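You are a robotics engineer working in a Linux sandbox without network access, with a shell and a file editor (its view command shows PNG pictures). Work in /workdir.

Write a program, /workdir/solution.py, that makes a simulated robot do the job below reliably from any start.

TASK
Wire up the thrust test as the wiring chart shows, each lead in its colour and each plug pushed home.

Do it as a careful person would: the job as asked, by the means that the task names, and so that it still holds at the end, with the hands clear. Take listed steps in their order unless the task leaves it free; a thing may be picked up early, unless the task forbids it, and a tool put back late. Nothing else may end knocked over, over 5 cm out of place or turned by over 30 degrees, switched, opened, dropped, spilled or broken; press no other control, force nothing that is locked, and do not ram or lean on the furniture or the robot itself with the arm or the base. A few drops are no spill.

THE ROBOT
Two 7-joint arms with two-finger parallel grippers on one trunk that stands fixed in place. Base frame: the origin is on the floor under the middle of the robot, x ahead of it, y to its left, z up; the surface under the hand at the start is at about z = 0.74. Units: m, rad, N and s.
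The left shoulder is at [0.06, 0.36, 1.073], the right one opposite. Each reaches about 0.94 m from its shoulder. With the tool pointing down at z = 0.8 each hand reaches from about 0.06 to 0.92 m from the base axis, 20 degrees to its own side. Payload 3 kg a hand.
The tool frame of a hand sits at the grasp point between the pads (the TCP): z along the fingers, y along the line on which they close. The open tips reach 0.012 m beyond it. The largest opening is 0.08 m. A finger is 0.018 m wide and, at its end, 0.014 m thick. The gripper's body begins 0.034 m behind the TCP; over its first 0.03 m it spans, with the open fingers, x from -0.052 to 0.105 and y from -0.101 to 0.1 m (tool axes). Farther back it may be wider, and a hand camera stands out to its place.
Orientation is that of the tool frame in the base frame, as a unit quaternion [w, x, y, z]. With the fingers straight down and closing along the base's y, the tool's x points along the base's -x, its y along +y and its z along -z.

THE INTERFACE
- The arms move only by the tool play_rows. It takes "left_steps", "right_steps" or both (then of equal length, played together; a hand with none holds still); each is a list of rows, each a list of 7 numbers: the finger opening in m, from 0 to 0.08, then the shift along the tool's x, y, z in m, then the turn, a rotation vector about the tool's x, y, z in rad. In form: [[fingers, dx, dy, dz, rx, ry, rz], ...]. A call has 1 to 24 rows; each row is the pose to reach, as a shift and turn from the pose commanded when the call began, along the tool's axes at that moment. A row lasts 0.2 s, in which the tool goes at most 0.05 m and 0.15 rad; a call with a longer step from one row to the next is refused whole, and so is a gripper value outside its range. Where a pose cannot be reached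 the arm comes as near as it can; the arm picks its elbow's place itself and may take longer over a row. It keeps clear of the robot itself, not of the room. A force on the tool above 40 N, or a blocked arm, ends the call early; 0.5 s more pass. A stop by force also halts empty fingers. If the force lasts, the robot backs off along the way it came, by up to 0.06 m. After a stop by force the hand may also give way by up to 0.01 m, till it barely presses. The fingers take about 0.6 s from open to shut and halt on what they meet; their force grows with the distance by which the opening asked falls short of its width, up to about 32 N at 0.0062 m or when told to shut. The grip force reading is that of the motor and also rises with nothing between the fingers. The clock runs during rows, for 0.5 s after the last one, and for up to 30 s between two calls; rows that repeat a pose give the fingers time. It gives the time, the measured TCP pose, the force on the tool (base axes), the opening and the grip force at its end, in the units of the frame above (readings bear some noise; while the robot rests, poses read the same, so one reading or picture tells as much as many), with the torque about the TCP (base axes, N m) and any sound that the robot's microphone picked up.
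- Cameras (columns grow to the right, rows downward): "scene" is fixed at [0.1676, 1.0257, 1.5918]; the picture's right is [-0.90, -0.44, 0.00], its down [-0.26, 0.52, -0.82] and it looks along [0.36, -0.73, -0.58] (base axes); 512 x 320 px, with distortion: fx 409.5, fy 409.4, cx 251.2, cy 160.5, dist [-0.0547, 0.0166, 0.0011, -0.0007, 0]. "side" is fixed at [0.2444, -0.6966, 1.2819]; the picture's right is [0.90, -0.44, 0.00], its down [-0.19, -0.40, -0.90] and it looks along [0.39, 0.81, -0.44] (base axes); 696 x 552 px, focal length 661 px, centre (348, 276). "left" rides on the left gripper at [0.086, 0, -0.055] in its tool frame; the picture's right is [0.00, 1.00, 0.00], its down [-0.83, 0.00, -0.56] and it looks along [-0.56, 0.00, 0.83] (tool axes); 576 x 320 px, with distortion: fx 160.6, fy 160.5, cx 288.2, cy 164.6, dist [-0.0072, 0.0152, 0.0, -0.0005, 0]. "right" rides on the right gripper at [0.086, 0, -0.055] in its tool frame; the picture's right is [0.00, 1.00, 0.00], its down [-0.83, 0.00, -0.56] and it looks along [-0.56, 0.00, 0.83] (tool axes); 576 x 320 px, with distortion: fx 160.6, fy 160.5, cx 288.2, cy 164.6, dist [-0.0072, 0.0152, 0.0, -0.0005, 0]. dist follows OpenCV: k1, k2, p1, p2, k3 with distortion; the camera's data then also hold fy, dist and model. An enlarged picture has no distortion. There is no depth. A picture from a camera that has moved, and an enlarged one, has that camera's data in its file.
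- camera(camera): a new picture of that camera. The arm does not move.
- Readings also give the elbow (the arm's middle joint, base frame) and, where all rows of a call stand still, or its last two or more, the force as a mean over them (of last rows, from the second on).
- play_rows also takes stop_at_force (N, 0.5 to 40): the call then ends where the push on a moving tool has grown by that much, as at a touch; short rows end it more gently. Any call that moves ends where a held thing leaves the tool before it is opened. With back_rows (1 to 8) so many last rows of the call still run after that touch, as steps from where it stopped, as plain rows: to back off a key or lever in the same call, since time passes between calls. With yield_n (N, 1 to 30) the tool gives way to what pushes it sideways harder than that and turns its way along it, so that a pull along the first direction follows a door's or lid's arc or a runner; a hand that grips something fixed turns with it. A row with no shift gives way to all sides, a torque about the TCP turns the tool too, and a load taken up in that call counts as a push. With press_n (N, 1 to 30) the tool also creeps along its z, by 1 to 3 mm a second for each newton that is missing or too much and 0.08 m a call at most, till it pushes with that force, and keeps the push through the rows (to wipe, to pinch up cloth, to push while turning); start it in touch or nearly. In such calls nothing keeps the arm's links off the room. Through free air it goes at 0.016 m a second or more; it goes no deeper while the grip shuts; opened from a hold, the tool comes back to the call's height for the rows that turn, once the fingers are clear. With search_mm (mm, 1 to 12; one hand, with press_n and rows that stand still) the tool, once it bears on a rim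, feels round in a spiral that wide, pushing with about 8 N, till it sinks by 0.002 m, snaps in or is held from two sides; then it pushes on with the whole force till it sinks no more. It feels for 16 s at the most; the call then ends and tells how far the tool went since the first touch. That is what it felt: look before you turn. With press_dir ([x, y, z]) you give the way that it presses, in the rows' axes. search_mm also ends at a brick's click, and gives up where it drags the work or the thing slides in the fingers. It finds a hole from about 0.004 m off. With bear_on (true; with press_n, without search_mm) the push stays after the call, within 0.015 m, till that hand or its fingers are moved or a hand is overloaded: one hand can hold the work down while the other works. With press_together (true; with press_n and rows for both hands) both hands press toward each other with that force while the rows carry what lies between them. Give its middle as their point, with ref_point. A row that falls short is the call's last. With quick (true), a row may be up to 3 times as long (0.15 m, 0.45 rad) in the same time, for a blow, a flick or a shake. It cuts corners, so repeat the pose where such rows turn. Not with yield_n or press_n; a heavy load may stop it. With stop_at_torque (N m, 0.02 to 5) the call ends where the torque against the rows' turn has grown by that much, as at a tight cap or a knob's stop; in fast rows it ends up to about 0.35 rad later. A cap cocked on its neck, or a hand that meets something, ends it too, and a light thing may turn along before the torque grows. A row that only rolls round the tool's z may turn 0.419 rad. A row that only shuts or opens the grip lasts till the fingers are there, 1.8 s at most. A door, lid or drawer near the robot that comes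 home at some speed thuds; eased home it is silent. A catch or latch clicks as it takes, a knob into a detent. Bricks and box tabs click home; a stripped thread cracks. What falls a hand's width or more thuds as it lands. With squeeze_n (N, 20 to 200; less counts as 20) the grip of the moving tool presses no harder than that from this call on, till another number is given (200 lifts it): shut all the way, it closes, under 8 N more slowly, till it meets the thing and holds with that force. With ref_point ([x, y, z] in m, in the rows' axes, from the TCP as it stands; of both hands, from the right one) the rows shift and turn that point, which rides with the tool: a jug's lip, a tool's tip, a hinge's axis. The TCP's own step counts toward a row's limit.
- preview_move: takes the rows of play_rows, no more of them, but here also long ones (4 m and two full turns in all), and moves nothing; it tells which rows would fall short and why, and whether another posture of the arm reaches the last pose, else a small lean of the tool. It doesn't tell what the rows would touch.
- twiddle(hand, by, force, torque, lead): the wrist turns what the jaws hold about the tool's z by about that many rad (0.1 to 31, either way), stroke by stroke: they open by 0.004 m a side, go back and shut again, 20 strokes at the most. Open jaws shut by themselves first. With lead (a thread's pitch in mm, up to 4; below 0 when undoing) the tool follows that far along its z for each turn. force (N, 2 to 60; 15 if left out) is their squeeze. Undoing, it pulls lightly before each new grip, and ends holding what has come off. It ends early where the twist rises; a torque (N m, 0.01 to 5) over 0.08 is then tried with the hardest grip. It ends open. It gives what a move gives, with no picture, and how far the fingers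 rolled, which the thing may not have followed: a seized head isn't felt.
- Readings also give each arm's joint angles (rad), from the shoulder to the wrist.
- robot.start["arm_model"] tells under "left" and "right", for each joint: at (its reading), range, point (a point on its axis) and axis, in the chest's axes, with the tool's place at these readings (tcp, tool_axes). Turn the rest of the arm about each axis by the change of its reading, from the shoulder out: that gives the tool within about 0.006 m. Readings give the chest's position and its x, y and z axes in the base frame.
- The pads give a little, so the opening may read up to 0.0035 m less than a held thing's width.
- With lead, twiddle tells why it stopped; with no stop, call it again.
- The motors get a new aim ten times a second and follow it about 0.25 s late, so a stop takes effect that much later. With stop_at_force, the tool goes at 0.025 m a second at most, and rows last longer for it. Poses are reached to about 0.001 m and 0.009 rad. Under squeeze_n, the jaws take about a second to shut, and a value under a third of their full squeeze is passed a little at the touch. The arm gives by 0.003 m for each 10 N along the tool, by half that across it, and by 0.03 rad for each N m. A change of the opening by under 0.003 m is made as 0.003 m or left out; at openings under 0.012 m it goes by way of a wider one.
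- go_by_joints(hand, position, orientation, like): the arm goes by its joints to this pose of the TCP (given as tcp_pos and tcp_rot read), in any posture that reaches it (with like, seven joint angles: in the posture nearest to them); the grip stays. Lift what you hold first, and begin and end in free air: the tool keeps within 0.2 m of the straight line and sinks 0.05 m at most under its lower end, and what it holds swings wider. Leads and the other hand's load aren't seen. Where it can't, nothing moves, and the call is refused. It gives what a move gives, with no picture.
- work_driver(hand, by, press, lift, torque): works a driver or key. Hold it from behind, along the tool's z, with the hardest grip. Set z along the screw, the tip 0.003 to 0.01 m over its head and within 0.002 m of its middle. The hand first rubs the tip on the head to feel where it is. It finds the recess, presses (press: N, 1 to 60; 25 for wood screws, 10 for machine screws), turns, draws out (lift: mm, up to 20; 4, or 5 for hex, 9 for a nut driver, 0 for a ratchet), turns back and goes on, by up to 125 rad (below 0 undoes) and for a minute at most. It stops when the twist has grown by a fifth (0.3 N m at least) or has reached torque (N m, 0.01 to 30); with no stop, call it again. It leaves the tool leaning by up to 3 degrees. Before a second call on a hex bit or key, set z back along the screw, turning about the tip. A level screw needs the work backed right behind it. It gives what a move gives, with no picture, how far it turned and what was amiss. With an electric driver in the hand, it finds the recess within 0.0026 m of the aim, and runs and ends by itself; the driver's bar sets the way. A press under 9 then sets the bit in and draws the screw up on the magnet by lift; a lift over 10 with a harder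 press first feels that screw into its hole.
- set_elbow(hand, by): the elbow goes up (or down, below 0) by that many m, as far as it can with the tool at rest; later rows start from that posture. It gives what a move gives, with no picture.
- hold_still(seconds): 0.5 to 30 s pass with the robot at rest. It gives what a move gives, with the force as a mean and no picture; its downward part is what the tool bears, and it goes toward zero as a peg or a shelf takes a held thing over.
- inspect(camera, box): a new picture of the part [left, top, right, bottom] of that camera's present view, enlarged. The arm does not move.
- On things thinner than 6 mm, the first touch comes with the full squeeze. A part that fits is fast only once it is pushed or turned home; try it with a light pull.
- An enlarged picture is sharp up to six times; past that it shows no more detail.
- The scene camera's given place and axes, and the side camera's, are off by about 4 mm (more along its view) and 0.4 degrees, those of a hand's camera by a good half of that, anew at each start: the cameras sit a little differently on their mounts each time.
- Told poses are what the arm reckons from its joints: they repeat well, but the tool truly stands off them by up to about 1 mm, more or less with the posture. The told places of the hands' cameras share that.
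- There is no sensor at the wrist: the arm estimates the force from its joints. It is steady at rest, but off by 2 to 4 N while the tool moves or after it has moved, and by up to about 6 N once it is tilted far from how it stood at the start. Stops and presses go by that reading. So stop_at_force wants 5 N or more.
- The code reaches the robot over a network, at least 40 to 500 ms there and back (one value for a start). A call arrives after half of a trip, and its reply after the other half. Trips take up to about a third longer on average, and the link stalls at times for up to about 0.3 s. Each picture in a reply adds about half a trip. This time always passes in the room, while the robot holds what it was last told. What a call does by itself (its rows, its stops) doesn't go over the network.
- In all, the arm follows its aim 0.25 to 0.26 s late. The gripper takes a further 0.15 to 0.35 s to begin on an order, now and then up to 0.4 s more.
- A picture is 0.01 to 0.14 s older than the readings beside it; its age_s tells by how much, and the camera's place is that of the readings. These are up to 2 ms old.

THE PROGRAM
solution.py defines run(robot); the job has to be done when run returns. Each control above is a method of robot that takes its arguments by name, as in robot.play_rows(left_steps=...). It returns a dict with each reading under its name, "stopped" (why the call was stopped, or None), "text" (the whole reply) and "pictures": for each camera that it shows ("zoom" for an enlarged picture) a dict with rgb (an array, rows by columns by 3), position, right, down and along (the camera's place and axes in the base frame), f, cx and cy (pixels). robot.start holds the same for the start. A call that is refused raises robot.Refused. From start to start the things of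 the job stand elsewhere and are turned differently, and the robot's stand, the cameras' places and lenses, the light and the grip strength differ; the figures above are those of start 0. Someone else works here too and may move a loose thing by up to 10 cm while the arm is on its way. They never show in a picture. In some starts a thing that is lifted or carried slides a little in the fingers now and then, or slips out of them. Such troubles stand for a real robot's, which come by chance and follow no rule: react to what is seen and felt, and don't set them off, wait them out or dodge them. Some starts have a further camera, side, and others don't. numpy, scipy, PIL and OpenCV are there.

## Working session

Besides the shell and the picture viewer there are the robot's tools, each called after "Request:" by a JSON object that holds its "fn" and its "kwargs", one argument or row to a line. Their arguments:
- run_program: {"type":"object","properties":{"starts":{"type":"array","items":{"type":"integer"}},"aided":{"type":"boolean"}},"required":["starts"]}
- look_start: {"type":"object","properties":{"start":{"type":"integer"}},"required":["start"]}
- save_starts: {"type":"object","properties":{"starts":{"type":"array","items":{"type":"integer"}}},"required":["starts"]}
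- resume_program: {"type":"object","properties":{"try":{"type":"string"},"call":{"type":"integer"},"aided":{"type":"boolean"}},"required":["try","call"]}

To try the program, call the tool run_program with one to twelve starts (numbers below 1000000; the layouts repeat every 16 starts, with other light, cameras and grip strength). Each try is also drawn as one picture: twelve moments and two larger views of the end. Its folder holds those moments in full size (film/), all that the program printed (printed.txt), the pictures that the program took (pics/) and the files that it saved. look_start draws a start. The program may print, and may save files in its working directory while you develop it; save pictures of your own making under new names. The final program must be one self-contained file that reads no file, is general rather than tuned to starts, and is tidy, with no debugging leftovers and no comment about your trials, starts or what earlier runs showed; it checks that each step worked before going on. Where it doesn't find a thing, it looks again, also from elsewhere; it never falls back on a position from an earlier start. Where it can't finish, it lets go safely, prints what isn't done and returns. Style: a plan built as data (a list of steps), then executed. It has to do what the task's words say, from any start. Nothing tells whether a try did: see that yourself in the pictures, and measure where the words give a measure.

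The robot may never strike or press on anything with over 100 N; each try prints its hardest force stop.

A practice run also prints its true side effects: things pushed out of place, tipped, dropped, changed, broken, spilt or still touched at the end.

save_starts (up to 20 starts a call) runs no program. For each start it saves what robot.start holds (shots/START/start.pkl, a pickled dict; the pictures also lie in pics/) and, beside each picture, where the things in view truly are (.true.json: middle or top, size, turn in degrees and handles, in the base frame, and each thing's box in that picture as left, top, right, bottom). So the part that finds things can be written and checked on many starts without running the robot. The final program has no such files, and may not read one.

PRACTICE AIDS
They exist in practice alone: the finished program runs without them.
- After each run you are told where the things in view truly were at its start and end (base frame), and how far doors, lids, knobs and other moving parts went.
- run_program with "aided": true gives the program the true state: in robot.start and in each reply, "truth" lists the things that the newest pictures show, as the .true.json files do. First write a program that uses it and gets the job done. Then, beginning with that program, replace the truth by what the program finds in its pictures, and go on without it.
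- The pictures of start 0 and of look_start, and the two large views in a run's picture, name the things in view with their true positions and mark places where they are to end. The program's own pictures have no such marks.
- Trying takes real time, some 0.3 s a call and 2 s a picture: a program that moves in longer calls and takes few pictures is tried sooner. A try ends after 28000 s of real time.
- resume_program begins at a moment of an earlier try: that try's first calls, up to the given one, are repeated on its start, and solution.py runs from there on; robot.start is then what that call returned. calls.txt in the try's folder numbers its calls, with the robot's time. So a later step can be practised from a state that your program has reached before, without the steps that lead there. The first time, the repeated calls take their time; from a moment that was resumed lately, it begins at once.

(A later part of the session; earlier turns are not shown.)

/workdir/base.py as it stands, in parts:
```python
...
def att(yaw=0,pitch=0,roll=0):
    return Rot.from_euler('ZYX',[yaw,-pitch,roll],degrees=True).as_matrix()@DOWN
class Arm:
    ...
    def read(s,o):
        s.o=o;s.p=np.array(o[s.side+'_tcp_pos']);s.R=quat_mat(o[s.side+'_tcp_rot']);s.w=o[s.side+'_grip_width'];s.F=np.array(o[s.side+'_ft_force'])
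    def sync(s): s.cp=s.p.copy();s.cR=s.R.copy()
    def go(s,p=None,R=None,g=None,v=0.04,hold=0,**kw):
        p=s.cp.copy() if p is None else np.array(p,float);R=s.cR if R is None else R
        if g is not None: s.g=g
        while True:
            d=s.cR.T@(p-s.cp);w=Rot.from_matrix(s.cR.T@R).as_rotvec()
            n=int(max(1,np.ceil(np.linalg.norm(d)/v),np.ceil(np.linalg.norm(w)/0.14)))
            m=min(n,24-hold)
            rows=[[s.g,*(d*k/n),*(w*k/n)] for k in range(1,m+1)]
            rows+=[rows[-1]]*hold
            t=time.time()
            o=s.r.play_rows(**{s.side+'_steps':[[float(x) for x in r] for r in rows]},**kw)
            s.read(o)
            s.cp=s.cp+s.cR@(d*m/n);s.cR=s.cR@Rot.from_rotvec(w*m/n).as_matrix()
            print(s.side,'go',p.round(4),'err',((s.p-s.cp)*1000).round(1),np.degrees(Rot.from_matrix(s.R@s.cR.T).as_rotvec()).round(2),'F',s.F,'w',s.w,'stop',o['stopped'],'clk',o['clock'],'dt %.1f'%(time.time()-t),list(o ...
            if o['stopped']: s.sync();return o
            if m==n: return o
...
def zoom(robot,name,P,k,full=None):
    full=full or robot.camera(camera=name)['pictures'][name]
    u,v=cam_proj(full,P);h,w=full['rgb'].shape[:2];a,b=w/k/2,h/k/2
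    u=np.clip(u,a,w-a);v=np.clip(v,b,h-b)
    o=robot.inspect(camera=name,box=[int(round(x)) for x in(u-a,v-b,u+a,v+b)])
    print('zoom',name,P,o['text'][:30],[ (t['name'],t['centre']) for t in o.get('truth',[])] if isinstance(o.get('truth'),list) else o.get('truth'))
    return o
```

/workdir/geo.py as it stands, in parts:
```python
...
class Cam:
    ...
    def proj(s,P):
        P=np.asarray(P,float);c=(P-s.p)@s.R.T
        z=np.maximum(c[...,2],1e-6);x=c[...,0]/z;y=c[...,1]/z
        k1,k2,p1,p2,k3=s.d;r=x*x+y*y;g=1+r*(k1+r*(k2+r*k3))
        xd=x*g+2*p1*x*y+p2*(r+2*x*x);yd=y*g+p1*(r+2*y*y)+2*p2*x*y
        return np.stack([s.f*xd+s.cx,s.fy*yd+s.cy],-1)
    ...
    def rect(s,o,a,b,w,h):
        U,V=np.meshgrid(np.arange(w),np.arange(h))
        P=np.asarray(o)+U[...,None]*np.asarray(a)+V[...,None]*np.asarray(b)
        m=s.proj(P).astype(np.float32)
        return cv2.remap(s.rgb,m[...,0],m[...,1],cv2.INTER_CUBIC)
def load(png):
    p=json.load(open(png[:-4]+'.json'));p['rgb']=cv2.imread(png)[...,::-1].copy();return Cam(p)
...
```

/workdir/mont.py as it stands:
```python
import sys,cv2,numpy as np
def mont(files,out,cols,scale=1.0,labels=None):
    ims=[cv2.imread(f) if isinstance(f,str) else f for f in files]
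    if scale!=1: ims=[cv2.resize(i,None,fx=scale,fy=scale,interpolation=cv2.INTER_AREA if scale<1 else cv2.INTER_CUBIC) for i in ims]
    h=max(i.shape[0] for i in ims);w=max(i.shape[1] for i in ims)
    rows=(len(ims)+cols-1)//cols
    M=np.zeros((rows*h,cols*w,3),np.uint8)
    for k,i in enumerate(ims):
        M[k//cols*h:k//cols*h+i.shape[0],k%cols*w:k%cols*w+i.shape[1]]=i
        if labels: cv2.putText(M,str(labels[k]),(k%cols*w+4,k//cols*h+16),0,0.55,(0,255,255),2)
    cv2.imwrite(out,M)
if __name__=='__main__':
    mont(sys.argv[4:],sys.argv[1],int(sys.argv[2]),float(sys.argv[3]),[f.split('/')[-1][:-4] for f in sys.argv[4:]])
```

View /workdir/v/a.png

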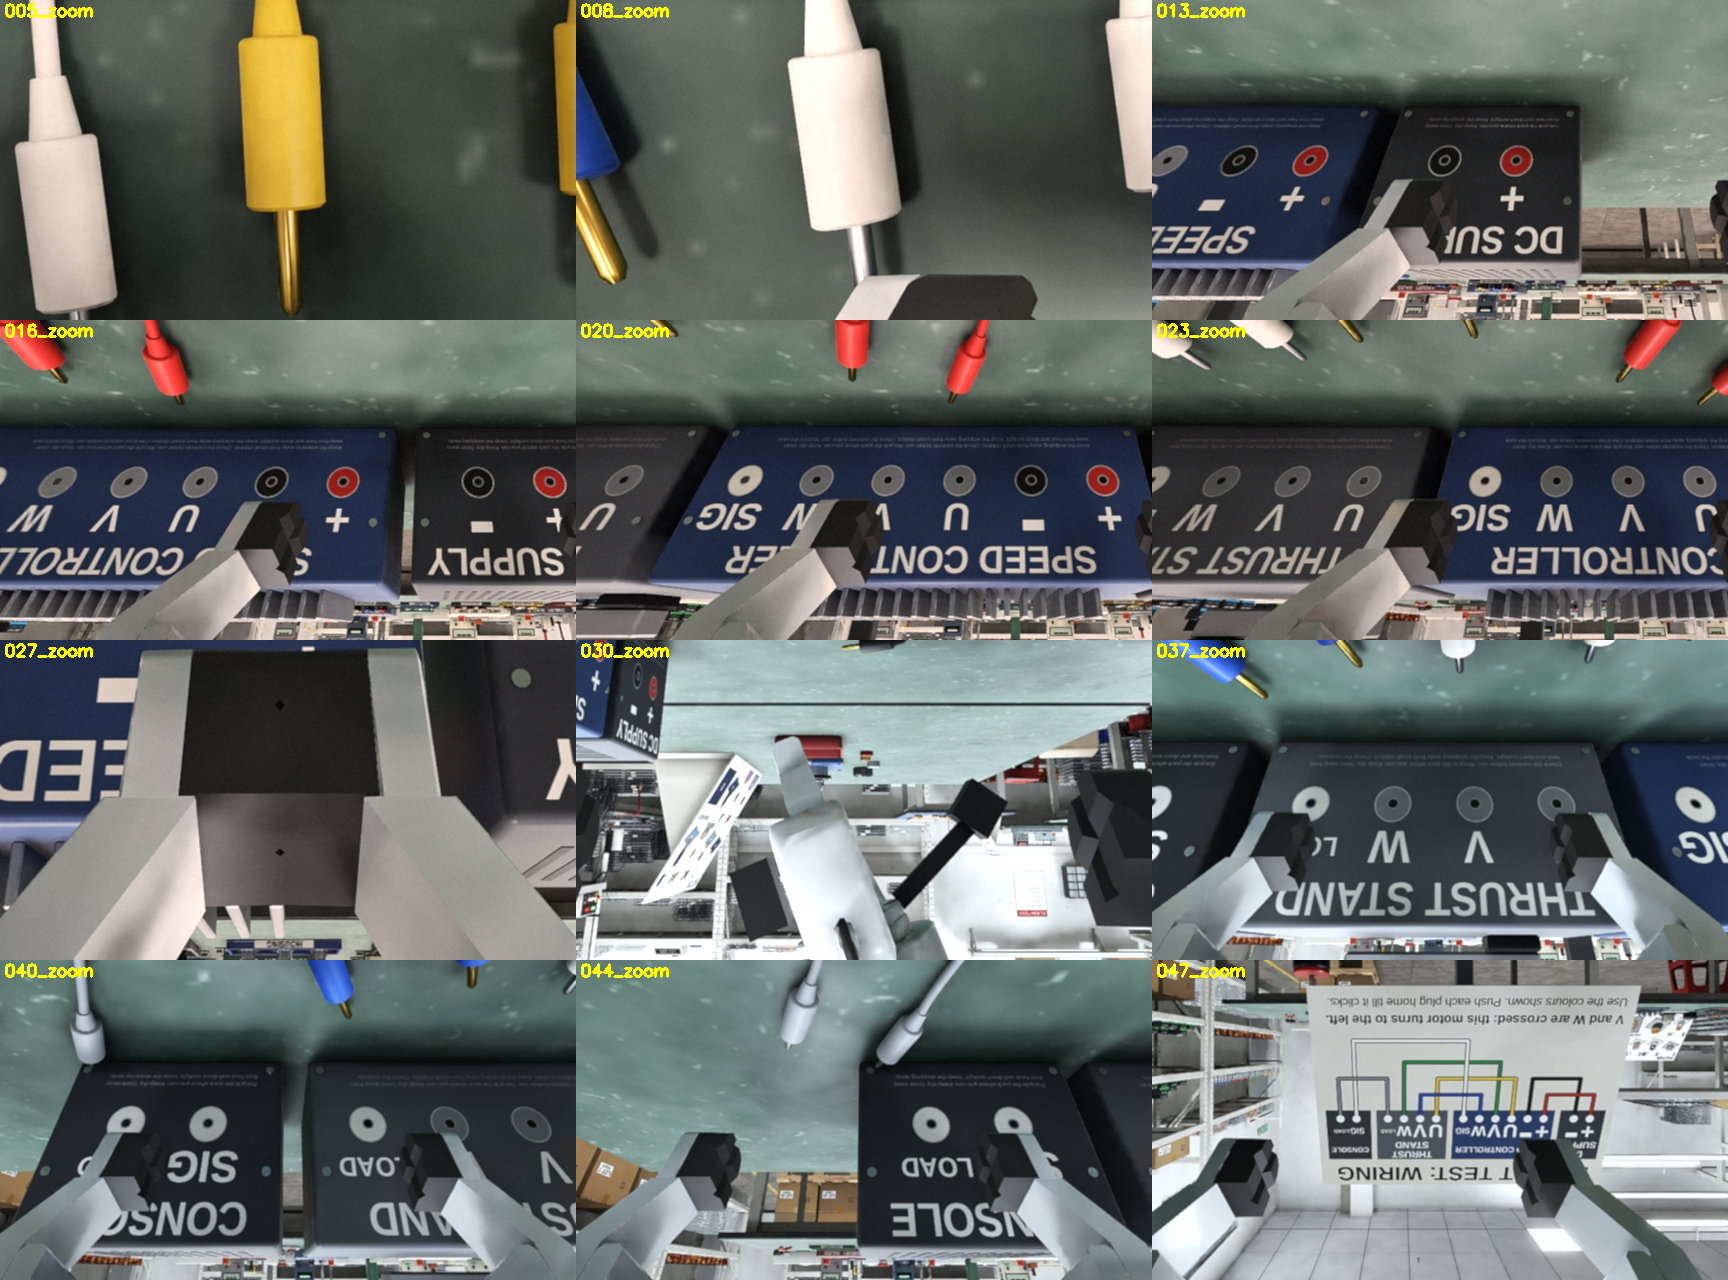

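```bash
cd /workdir; python3 - <<'E'
s=open('base.py').read()
s=s.replace("""    print('zoom',name,P,o['text'][:30],[ (t['name'],t['centre']) for t in o.get('truth',[])] if isinstance(o.get('truth'),list) else o.get('truth'))\n""","")
s=s.replace("if o['stopped']: s.sync();return o","if o['stopped'] or np.linalg.norm(s.p-s.cp)>0.005: s.sync();return o")
s=s.replace(""",'dt %.1f'%(time.time()-t),list(o.get('pictures',{})))""",""",o.get('sound',''))""")
open('base.py','w').write(s)
E
cat base.py > solution.py; cat >> solution.py <<'E'
def run(robot):
    L=Arm(robot,'left');R=Arm(robot,'right')
    L.go([0.6,0.2,1.0],att(0,0),g=0.013)
    R.go([0.56,-0.1,1.12],att(90,34))
    zoom(robot,'right',L.p+[-0.02,0,0.04],5)
    L.go([0.6,0.2,1.0],att(60,0))
    zoom(robot,'right',L.p+[0,0,0.04],4)
    R.go([0.6,-0.2,1.0],att(0,0),g=0.013)
    L.go([0.56,0.1,1.12],att(-90,34),g=0.08)
    zoom(robot,'left',R.p+[-0.02,0,0.04],5)
    R.go([0.6,-0.2,1.0],att(-60,0))
    zoom(robot,'left',R.p+[0,0,0.04],4)
E
cat > last.sh <<'E'
ls -d /workdir/runs/*/ | sort -t/ -k4 -n | tail -${1:-1}
E
chmod +x last.sh
```

```text
(no output)
```

Request:
{"fn": "run_program", "kwargs": {
  "starts": [0]
}}

```text
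start 0: the program ran to its end; ended at 21 s after 14 calls; force stops 0; side effects: none; picture: runs/004_start0/film.png
truly, at the start (base frame, m): black lead middle [0.502, 0.347, 0.743]; black plug middle [0.576, 0.41, 0.746], turned -65.0 degrees; black plug middle [0.598, 0.363, 0.746], turned -65.0 degrees; green lead middle [0.492, 0.231, 0.742]; green plug middle [0.569, 0.304, 0.746], turned -60.0 degrees; green plug middle [0.595, 0.259, 0.746], turned -60.0 degrees; red lead middle [0.601, 0.221, 0.745]; red plug middle [0.701, 0.223, 0.746], turned -112.0 degrees; red plug middle [0.681, 0.175, 0.746], turned -113.0 degrees; yellow lead middle [0.55, 0.067, 0.742]; yellow plug middle [0.648, 0.098, 0.746], turned -87.0 degrees; yellow plug middle [0.65, 0.046, 0.746], turned -87.0 degrees; white lead middle [0.557, -0.029, 0.742]; white plug middle [0.664, 0.01, 0.746], turned -83.0 degrees; white plug middle [0.671, -0.042, 0.746], turned -83.0 degrees; blue lead middle [0.591, -0.152, 0.743]
truly, at the end (base frame, m): black lead middle [0.502, 0.347, 0.743]; black plug middle [0.576, 0.41, 0.746], turned -65.0 degrees; black plug middle [0.598, 0.363, 0.746], turned -65.0 degrees; green lead middle [0.492, 0.231, 0.742]; green plug middle [0.569, 0.304, 0.746], turned -60.0 degrees; green plug middle [0.595, 0.259, 0.746], turned -60.0 degrees; red lead middle [0.601, 0.221, 0.745]; red plug middle [0.701, 0.223, 0.746], turned -112.0 degrees; red plug middle [0.681, 0.175, 0.746], turned -113.0 degrees; yellow lead middle [0.55, 0.067, 0.742]; yellow plug middle [0.648, 0.098, 0.746], turned -87.0 degrees; yellow plug middle [0.65, 0.046, 0.746], turned -87.0 degrees; white lead middle [0.557, -0.029, 0.742]; white plug middle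 [0.664, 0.01, 0.746], turned -83.0 degrees; white plug middle [0.671, -0.042, 0.746], turned -83.0 degrees; blue lead middle [0.591, -0.152, 0.743]
left go [0.6 0.2 1. ] err [-0.4 -0.   0. ] [0.23 0.34 0.11] F [-1.1 -1.2 -0.1] w 0.0127 stop None clk 1.5 
right go [ 0.56 -0.1   1.12] err [-0.3  0.5  0.3] [-0.03 -0.22  0.44] F [-0.9 -1.3 -1.2] w 0.0801 stop None clk 4.7 
left go [0.6 0.2 1. ] err [-0.1  0.3 -0.5] [-0.02  0.26  0.1 ] F [0.6 0.  0. ] w 0.0127 stop None clk 8.0 
right go [ 0.6 -0.2  1. ] err [-0.1  0.1  0.1] [-0.23  0.   -0.11] F [1.  1.2 1.1] w 0.013 stop None clk 12.0 
left go [0.56 0.1  1.12] err [-0.3 -0.4  0.5] [-0.13  0.08 -0.02] F [0.2 0.7 0.9] w 0.0798 stop None clk 16.6 
right go [ 0.6 -0.2  1. ] err [-0.2 -0.1  0.1] [-0.26  0.02 -0.  ] F [ 0.1 -0.2  0.5] w 0.013 stop None clk 19.9
```

```bash
cd /workdir; d=$(./last.sh); python3 - $d <<'E'
import sys,glob
from geo import *
from mont import mont
fs=sorted(glob.glob(sys.argv[1]+'pics/*zoom.png'))
ims=[]
for f,P in zip(fs,([0.6,0.2,1.0],None,[0.6,-0.2,1.0],None)):
    c=load(f)
    if P:
        im=c.rect(np.array(P)+[-0.12,0,0.13],[0.00025,0,0],[0,0,-.00025],760,620).copy()
        for k in range(-12,8):
            x=int((k*0.01+0.12)/.00025);cv2.line(im,(x,0),(x,620),(255,0,0) if k==0 else (0,160,255),1) if k%2==0 else 0
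        for k in range(-2,13,2):
            y=int((0.13-k*0.01)/.00025);cv2.line(im,(0,y),(760,y),(255,0,0) if k==0 else (0,160,255),1)
    else: im=c.rgb
    ims.append(im[...,::-1])
mont([ims[i] for i in (0,2,1,3)],'v/a.png',2)
E
```

```text
(no output)
```

View /workdir/v/a.png

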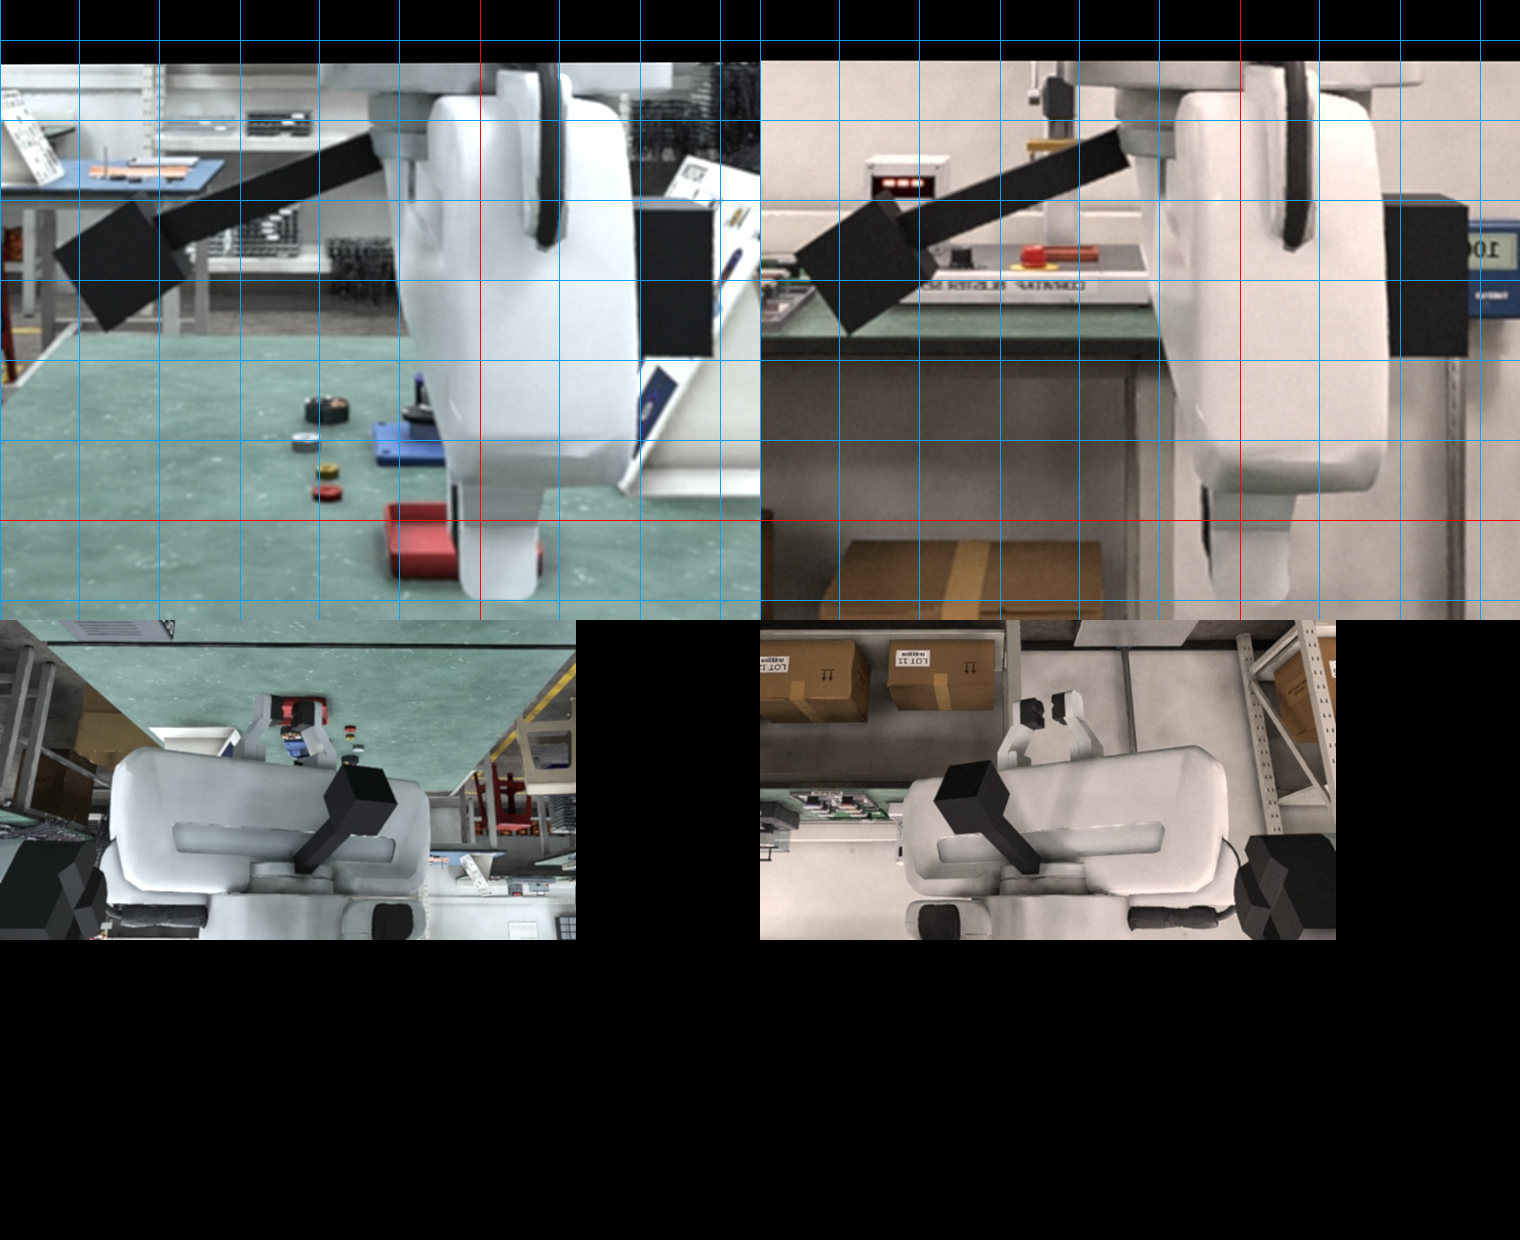

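```bash
cd /workdir; python3 - <<'E'
from geo import *
from mont import mont
d='runs/003_start0/pics/'
ims=[]
for n,y in (('016',0.36),('020',0.25),('023',0.15),('037',-0.05),('040',-0.16)):
    c=load(d+n+'_zoom.png')
    im=c.rect([0.765,c.p[1]+0.2,0.85],[0,-.0004,0],[0,0,-.0004],1000,300).copy()
    for z in (0.74,0.776,0.83): cv2.line(im,(0,int((0.85-z)/.0004)),(40,int((0.85-z)/.0004)),(255,255,0),1)
    print(n,c.p);ims.append(im[...,::-1])
c=load(d+'005_zoom.png')
im=c.rect([0.70,0.07,0.7465],[0,-.0001,0],[-.0001,0,0],800,900).copy()
for k in range(0,900,50): cv2.line(im,(0,k),(20 if k%100 else 800,k),(255,0,0),1)
for k in range(0,800,50): cv2.line(im,(k,0),(k,20),(255,0,0),1)
a=np.vstack(ims[1:4]);cv2.imwrite('v/a.png',np.hstack([a,im[...,::-1]]))
E
```

```text
016 [0.5714 0.3577 0.8539]
020 [0.5715 0.2475 0.8538]
023 [0.5711 0.1478 0.8534]
037 [ 0.6016 -0.0504  0.8414]
040 [ 0.6014 -0.1593  0.8415]
```

View /workdir/v/a.png

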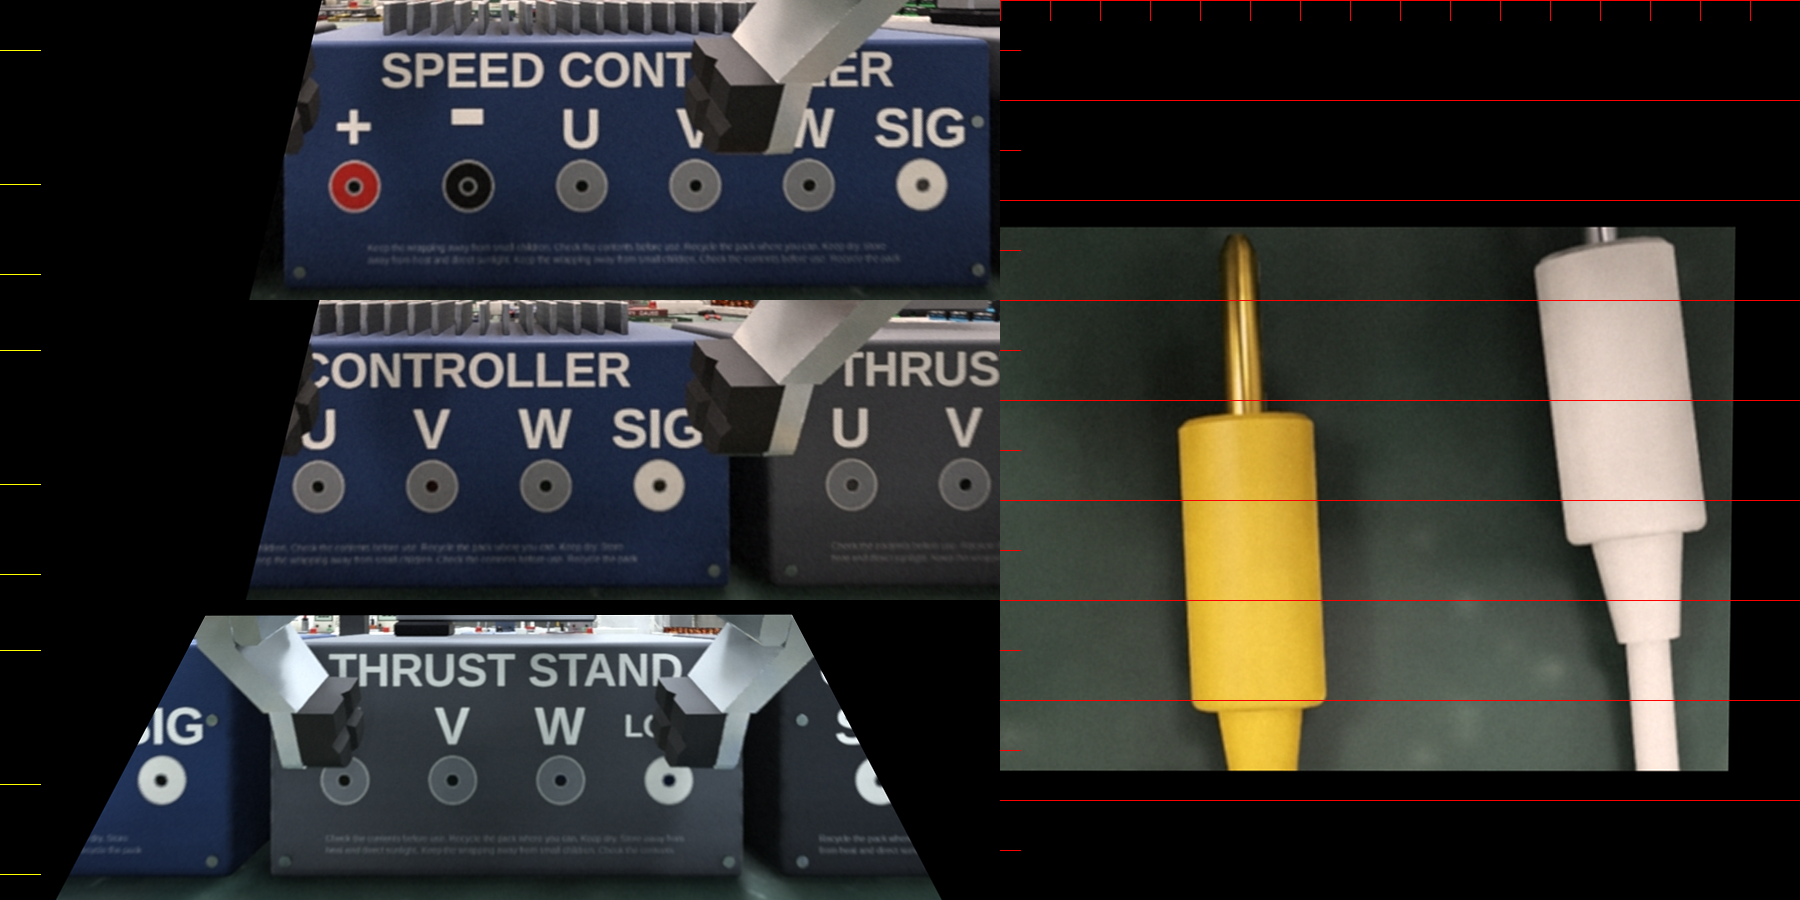

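```bash
cd /workdir; sed -i "s/^            print(s.side,'go'/            if VERB: print(s.side,'go'/" base.py; sed -i "2a VERB=False" base.py; cat base.py > solution.py; cat >> solution.py <<'E'
def run(robot):
    L=Arm(robot,'left');R=Arm(robot,'right')
    log=[]
    X=0.765
    def shot(A,P,k,tag):
        o=zoom(robot,A.side,P,k);log.append((A.side,tag,A.g,A.p,A.R,o['pictures']['zoom']))
    for A,B,ys in ((L,R,(0.36,0.25,0.15,0.05,-0.05)),(R,L,(-0.27,-0.17,-0.07,0.04,0.12))):
        B.go([0.45,0.45*(1 if B is L else -1),1.1],att(0,0))
        A.go([0.62,ys[0],0.9],att(0,0))
        for g in (0.08,0.04,0.013,0.0):
            A.go(g=g,hold=5)
            shot(A,A.p,3 if g>0.02 else 6,'finger')
        A.go(g=0.08,hold=3)
        for y in ys:
            A.go([0.70,y,0.84],att(0,25));shot(A,[X,y,0.776],2,'ring')
            A.go([0.62,y,0.86],att(0,25));shot(A,[X,y,0.776],3,'ring')
        y=ys[2]
        for yaw,pitch,roll,p in ((30,25,0,[0.68,y-0.05,0.84]),(-30,25,0,[0.68,y+0.05,0.84]),(0,0,0,[0.68,y,0.88]),(0,45,0,[0.64,y,0.88]),(0,25,30,[0.66,y,0.89]),(0,25,-30,[0.66,y,0.89]),(45,5,0,[0.68,y-0.05,0.88]),(-45,5,0,[0.68,y+0.05,0.88])):
            A.go(p,att(yaw,pitch,roll));shot(A,[X,y,0.776],2.5,'ring')
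        A.go([0.6,y,0.95],att(0,10))
    pickle.dump(log,open('log.pkl','wb'))
E
```

```text
(no output)
```

Request:
{"fn": "run_program", "kwargs": {
  "starts": [0,16]
}}

```text
start 0: the program ran to its end; ended at 146 s after 140 calls; force stops 0; side effects: none; picture: runs/005_start0/film.png
truly, at the start (base frame, m): black lead middle [0.502, 0.347, 0.743]; black plug middle [0.576, 0.41, 0.746], turned -65.0 degrees; black plug middle [0.598, 0.363, 0.746], turned -65.0 degrees; green lead middle [0.492, 0.231, 0.742]; green plug middle [0.569, 0.304, 0.746], turned -60.0 degrees; green plug middle [0.595, 0.259, 0.746], turned -60.0 degrees; red lead middle [0.601, 0.221, 0.745]; red plug middle [0.701, 0.223, 0.746], turned -112.0 degrees; red plug middle [0.681, 0.175, 0.746], turned -113.0 degrees; yellow lead middle [0.55, 0.067, 0.742]; yellow plug middle [0.648, 0.098, 0.746], turned -87.0 degrees; yellow plug middle [0.65, 0.046, 0.746], turned -87.0 degrees; white lead middle [0.557, -0.029, 0.742]; white plug middle [0.664, 0.01, 0.746], turned -83.0 degrees; white plug middle [0.671, -0.042, 0.746], turned -83.0 degrees; blue lead middle [0.591, -0.152, 0.743]
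truly, at the end (base frame, m): black lead middle [0.502, 0.347, 0.743]; black plug middle [0.576, 0.41, 0.746], turned -65.0 degrees; black plug middle [0.598, 0.363, 0.746], turned -65.0 degrees; green lead middle [0.492, 0.231, 0.742]; green plug middle [0.569, 0.304, 0.746], turned -60.0 degrees; green plug middle [0.595, 0.259, 0.746], turned -60.0 degrees; red lead middle [0.601, 0.221, 0.745]; red plug middle [0.701, 0.223, 0.746], turned -112.0 degrees; red plug middle [0.681, 0.175, 0.746], turned -113.0 degrees; yellow lead middle [0.55, 0.067, 0.742]; yellow plug middle [0.648, 0.098, 0.746], turned -87.0 degrees; yellow plug middle [0.65, 0.046, 0.746], turned -87.0 degrees; white lead middle [0.557, -0.029, 0.742]; white plug middle [0.664, 0.01, 0.746], turned -83.0 degrees; white plug middle [0.671, -0.042, 0.746], turned -83.0 degrees; blue lead middle [0.591, -0.152, 0.743]

start 16: the program ran to its end; ended at 103 s after 140 calls; force stops 0; side effects: none; picture: runs/005_start16/film.png
truly, at the start (base frame, m): black lead middle [0.502, 0.347, 0.743]; black plug middle [0.576, 0.41, 0.746], turned -65.0 degrees; black plug middle [0.598, 0.363, 0.746], turned -65.0 degrees; green lead middle [0.492, 0.231, 0.742]; green plug middle [0.569, 0.304, 0.746], turned -60.0 degrees; green plug middle [0.595, 0.259, 0.746], turned -60.0 degrees; red lead middle [0.601, 0.221, 0.745]; red plug middle [0.701, 0.223, 0.746], turned -112.0 degrees; red plug middle [0.681, 0.175, 0.746], turned -113.0 degrees; yellow lead middle [0.55, 0.067, 0.742]; yellow plug middle [0.648, 0.098, 0.746], turned -87.0 degrees; yellow plug middle [0.65, 0.046, 0.746], turned -87.0 degrees; white lead middle [0.557, -0.029, 0.742]; white plug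 middle [0.664, 0.01, 0.746], turned -83.0 degrees; white plug middle [0.671, -0.042, 0.746], turned -83.0 degrees; blue lead middle [0.591, -0.152, 0.743]
truly, at the end (base frame, m): black lead middle [0.502, 0.347, 0.743]; black plug middle [0.576, 0.41, 0.746], turned -65.0 degrees; black plug middle [0.598, 0.363, 0.746], turned -65.0 degrees; green lead middle [0.492, 0.231, 0.742]; green plug middle [0.569, 0.304, 0.746], turned -60.0 degrees; green plug middle [0.595, 0.259, 0.746], turned -60.0 degrees; red lead middle [0.601, 0.221, 0.745]; red plug middle [0.701, 0.223, 0.746], turned -112.0 degrees; red plug middle [0.681, 0.175, 0.746], turned -113.0 degrees; yellow lead middle [0.55, 0.067, 0.742]; yellow plug middle [0.648, 0.098, 0.746], turned -87.0 degrees; yellow plug middle [0.65, 0.046, 0.746], turned -87.0 degrees; white lead middle [0.557, -0.029, 0.742]; white plug middle [0.664, 0.01, 0.746], turned -83.0 degrees; white plug middle [0.671, -0.042, 0.746], turned -83.0 degrees; blue lead middle [0.591, -0.152, 0.743]
```

```bash
cd /workdir; ./last.sh 2; python3 - $(./last.sh 2) <<'E'
import sys,pickle
from mont import mont
ims=[]
for d in sys.argv[1:]:
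    log=pickle.load(open(d+'log.pkl','rb'))
    ims+=[l[5]['rgb'][...,::-1] for l in log if l[1]=='finger' and l[2] in (0.08,0.013,0)]
mont(ims,'v/a.png',3)
E
```

```text
/workdir/runs/005_start0/
/workdir/runs/005_start16/
```

View /workdir/v/a.png

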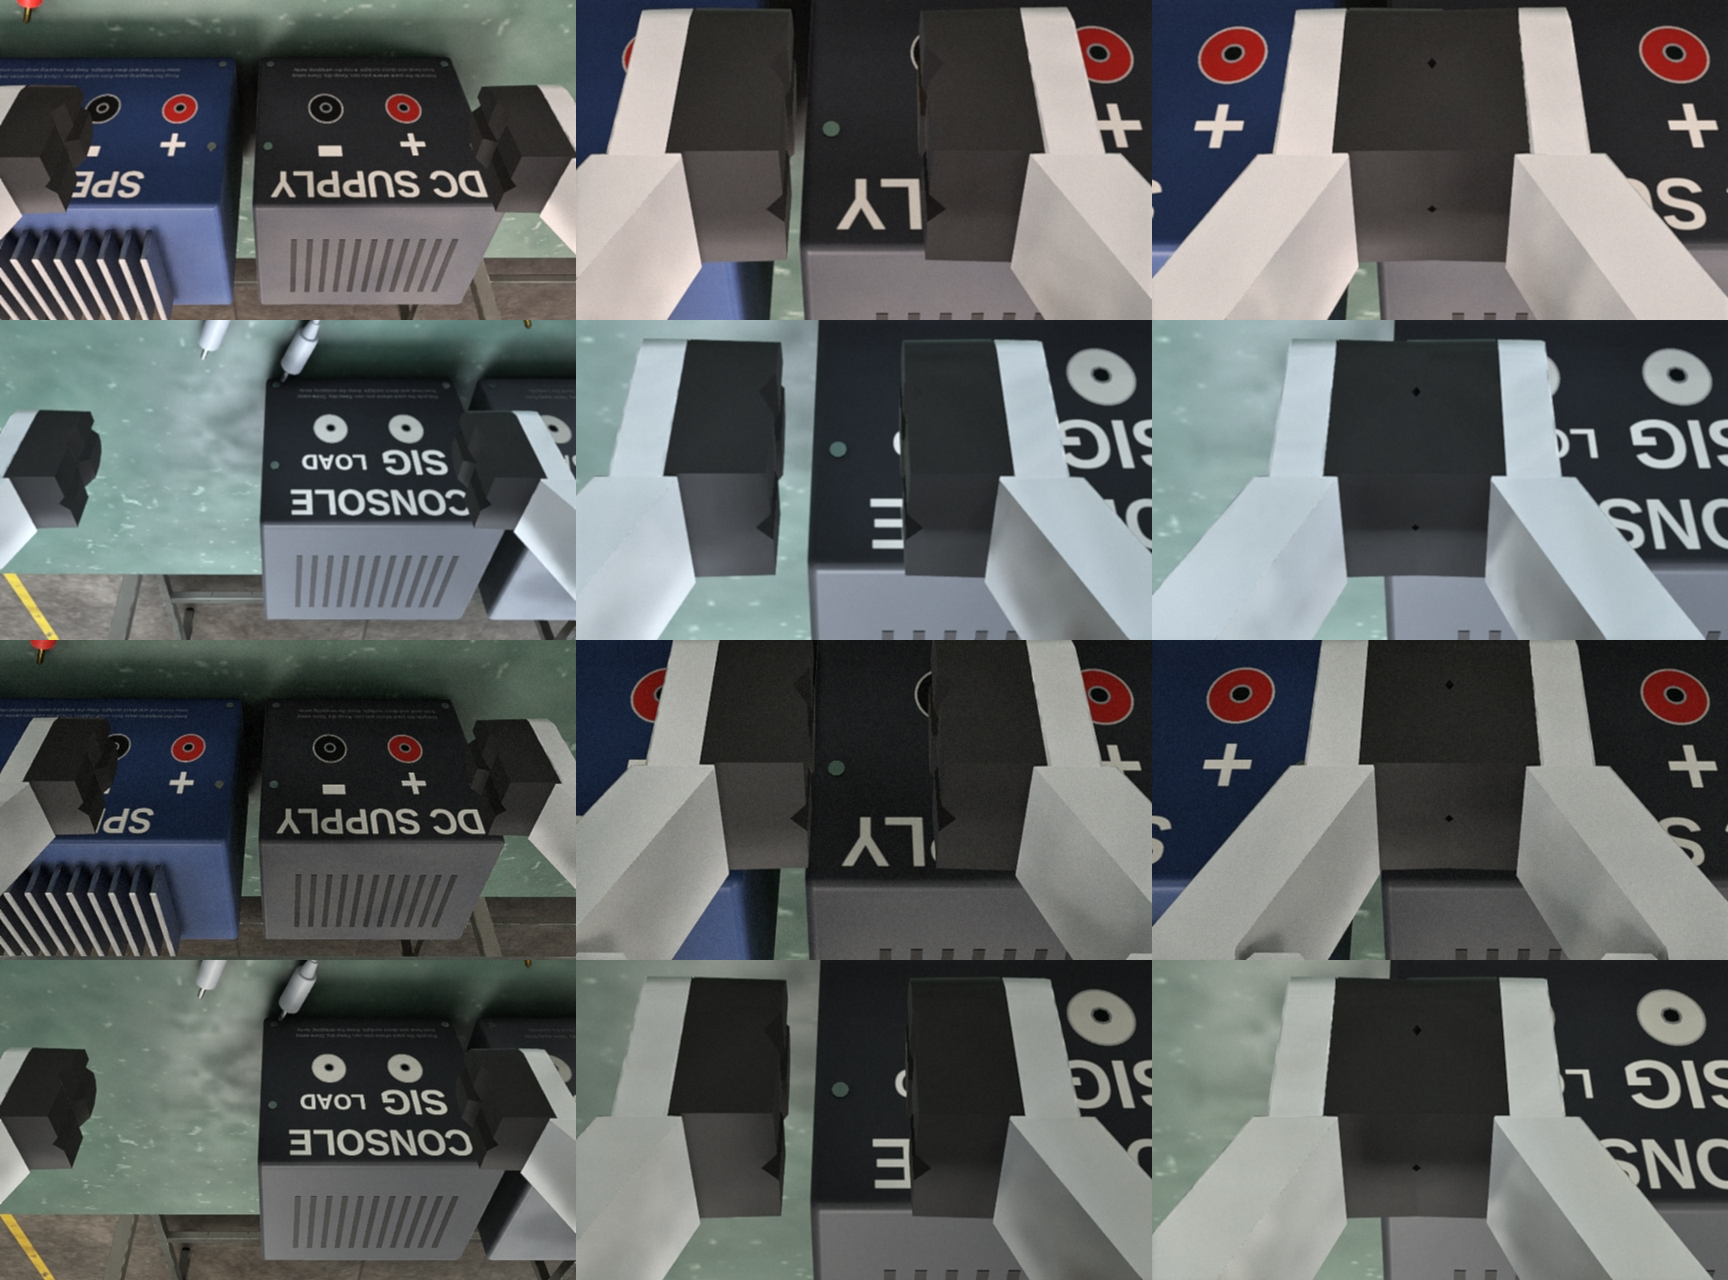

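```bash
cd /workdir; cat > ba.py <<'E'
import sys,pickle
from geo import *
from scipy.optimize import least_squares
from scipy.spatial.transform import Rotation as Rot
from scipy import ndimage as ni
OFF=np.array([0,.044,.126,.170,.214,.258,.302,.346,.42,.464,.508,.552,.636,.68])
def rings(c,X):
    res=.0004;y0=c.p[1]+0.3;z0=0.80
    im=c.rect([X,y0,z0],[0,-res,0],[0,0,-res],1500,120).astype(np.float32)
    g=cv2.GaussianBlur(im.mean(2),(0,0),0.8)
    gx=cv2.Sobel(g,-1,1,0)/8;gy=cv2.Sobel(g,-1,0,1)/8;m=gx*gx+gy*gy+9
    a=(gx*gx-gy*gy)/m;b=2*gx*gy/m
    Y,Xx=np.mgrid[-32:33,-32:33];r=np.hypot(Xx,Y);ph=np.arctan2(Y,Xx);k=np.exp(-((r-24)/2.)**2);k/=k.sum()
    s=cv2.filter2D(a,-1,(k*np.cos(2*ph)).astype('f4'))+cv2.filter2D(b,-1,(k*np.sin(2*ph)).astype('f4'))
    pk=np.argwhere((s==ni.maximum_filter(s,41))&(s>0.3));out=[]
    for v,u in pk:
        ang=np.linspace(0,2*np.pi,72,endpoint=False);rr=np.arange(20,30,.1);cu,cv=float(u),float(v)
        for it in range(2):
            P=ni.map_coordinates(g,[cv+np.outer(np.sin(ang),rr),cu+np.outer(np.cos(ang),rr)],order=3,mode='nearest')
            e=rr[np.argmin(np.gradient(P,axis=1),1)]
            A=np.stack([np.ones(72),np.cos(ang),np.sin(ang),np.cos(2*ang),np.sin(2*ang)],1)
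            f=least_squares(lambda x:A@x-e,[25,0,0,0,0],loss='cauchy',f_scale=.3);cu+=f.x[1];cv+=f.x[2]
        if (abs(f.fun)<0.6).mean()>0.9: out.append((np.array([X,y0-cu*res,z0-cv*res]),f.x[0]*res))
    return out
if __name__=='__main__':
  for d in sys.argv[1:]:
    log=pickle.load(open(d+'/log.pkl','rb'))
    res={}
    for side in ('left','right'):
        obs=[]
        for l in log:
            if l[0]!=side or l[1]!='ring':continue
            c=Cam(l[5])
            for P,r in rings(c,0.765):
                k=np.argmin(abs(0.393-OFF-P[1]))
                if abs(0.393-OFF[k]-P[1])<0.02 and abs(P[2]-.776)<.01: obs.append((c,k,c.proj(P),r,P))
        ks=sorted({o[1] for o in obs})
        def fun(x,usef):
            out=[]
            for c,k,uv,r,_ in obs:
                i=ks.index(k);P=x[7+3*i:10+3*i]
                q=Rot.from_rotvec(x[3:6]).as_matrix().T@(c.R@(P-c.p)-x[:3])
                f=c.f*(1+x[6]*usef)
                out+=list((np.array([c.cx,c.cy])+f*q[:2]/q[2]-uv)/c.f*q[2]*1000)
            return np.array(out+[x[6]*1e-3])
        for usef in (0,1):
            x0=np.concatenate([np.zeros(7)]+[[0.765,0.393-OFF[k],0.776] for k in ks])
            f=least_squares(fun,x0,args=(usef,),x_scale=1e-3,loss='soft_l1',f_scale=.3)
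            print(d,side,len(obs),'rms',f.fun.std().round(3),'t',(f.x[:3]*1e3).round(2),'r',np.degrees(f.x[3:6]).round(2),'f',f.x[6].round(4))
            if not usef: res[side]=f.x[:6];print('   ',{int(k):(f.x[7+3*i:10+3*i]*1e3).round(1).tolist() for i,k in enumerate(ks)})
    pickle.dump(res,open(d+'/ba.pkl','wb'))
E
python3 ba.py runs/005_start0 runs/005_start16
```

```text
runs/005_start0 left 82 rms 0.139 t [0.41 2.46 4.26] r [0.01 0.   0.12] f 0.0
    {0: [759.1, 383.6, 779.6], 2: [759.3, 259.7, 779.6], 3: [759.4, 216.7, 779.6], 4: [759.5, 173.8, 779.6], 5: [759.4, 130.8, 779.7], 6: [759.5, 87.9, 779.8], 8: [759.4, -28.1, 779.9], 9: [759.3, -70.9, 780.0], 10: [758.3, -113.5, 780.6]}
runs/005_start0 left 82 rms 0.139 t [0.4  2.44 3.99] r [0.   0.   0.12] f 0.0013
runs/005_start0 right 64 rms 0.152 t [ 1.52 -1.09 -3.31] r [ 0.03  0.11 -0.06] f -0.0
    {2: [761.0, 258.6, 779.1], 3: [760.8, 215.4, 779.2], 4: [760.5, 172.4, 779.4], 5: [760.5, 129.4, 779.4], 6: [760.4, 86.6, 779.4], 8: [760.6, -29.5, 779.4], 9: [760.5, -72.4, 779.4], 10: [760.4, -115.4, 779.5], 12: [760.7, -242.5, 779.4]}
runs/005_start0 right 64 rms 0.148 t [ 1.46 -1.19 -4.12] r [-0.    0.12 -0.06] f 0.004
runs/005_start16 left 84 rms 0.16 t [-0.86  2.19 -4.54] r [ 0.27  0.15 -0.22] f 0.0
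    {0: [759.6, 384.1, 780.6], 2: [760.1, 260.1, 780.5], 3: [760.1, 217.1, 780.5], 4: [760.1, 174.1, 780.5], 5: [760.1, 131.0, 780.5], 6: [760.0, 88.1, 780.6], 8: [759.7, -28.0, 780.6], 9: [759.6, -70.9, 780.6], 10: [758.3, -113.4, 781.3]}
runs/005_start16 left 84 rms 0.157 t [-0.88  2.27 -3.98] r [ 0.29  0.15 -0.22] f -0.0028
runs/005_start16 right 65 rms 0.148 t [ 1.16  0.54 -0.65] r [-0.02  0.16 -0.14] f 0.0
    {2: [761.6, 259.9, 779.0], 3: [761.5, 216.6, 779.1], 4: [760.1, 173.0, 779.7], 5: [760.1, 130.0, 779.6], 6: [760.1, 87.1, 779.6], 8: [760.2, -28.9, 779.6], 9: [760.2, -71.9, 779.6], 10: [760.3, -114.9, 779.5], 12: [759.9, -241.8, 779.7]}
runs/005_start16 right 65 rms 0.146 t [ 1.08  0.47 -1.32] r [-0.04  0.18 -0.15] f 0.0033
```

```bash
cd /workdir; cat > fing.py <<'E'
import pickle
from geo import *
from mont import mont
from scipy.spatial.transform import Rotation as Rot
s_,c_=0.5621,0.8271
M=np.array([[0,1,0],[-c_,0,-s_],[-s_,0,c_]]);U,_,V=np.linalg.svd(M);M=U@V
ims=[]
for d in ('runs/005_start0','runs/005_start16'):
    log=pickle.load(open(d+'/log.pkl','rb'));ba=pickle.load(open(d+'/ba.pkl','rb'))
    for l in log:
        if l[1]!='finger' or l[2] not in(0.013,0.04):continue
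        c=Cam(l[5]);x=ba[l[0]]
        Rt=c.R.T@M
        if l[2]==0.04:print('mount',Rt.T@(c.p-l[3]),np.degrees(Rot.from_matrix(Rt.T@l[4]).as_rotvec()).round(2))
        c.p=np.array([0.086,0,-0.055])+M.T@x[:3];c.R=Rot.from_rotvec(x[3:]).as_matrix().T@M
        im=c.rect([0.009,-l[2]/2-0.025,0.016],[0,1e-4,0],[0,0,-1e-4],280,420).copy()
        for k in range(0,420,20): cv2.line(im,(0,k),(280 if k==160 else 10,k),(255,0,0),1)
        for k in range(10,280,20): cv2.line(im,(k,0),(k,420 if k==250 else 10),(255,0,0),1)
        ims.append(im[...,::-1])
mont(ims,'v/a.png',4)
E
python3 fing.py
```

```text
mount [ 0.08611268 -0.00062032 -0.05477985] [-0.1  -0.01 -0.06]
mount [ 0.08481183 -0.0002554  -0.0536808 ] [-0.13 -0.01 -0.02]
mount [ 0.08587398  0.00016088 -0.05479784] [-0.    0.13  0.04]
mount [ 0.08551471 -0.00074139 -0.05433529] [0.   0.09 0.04]
```

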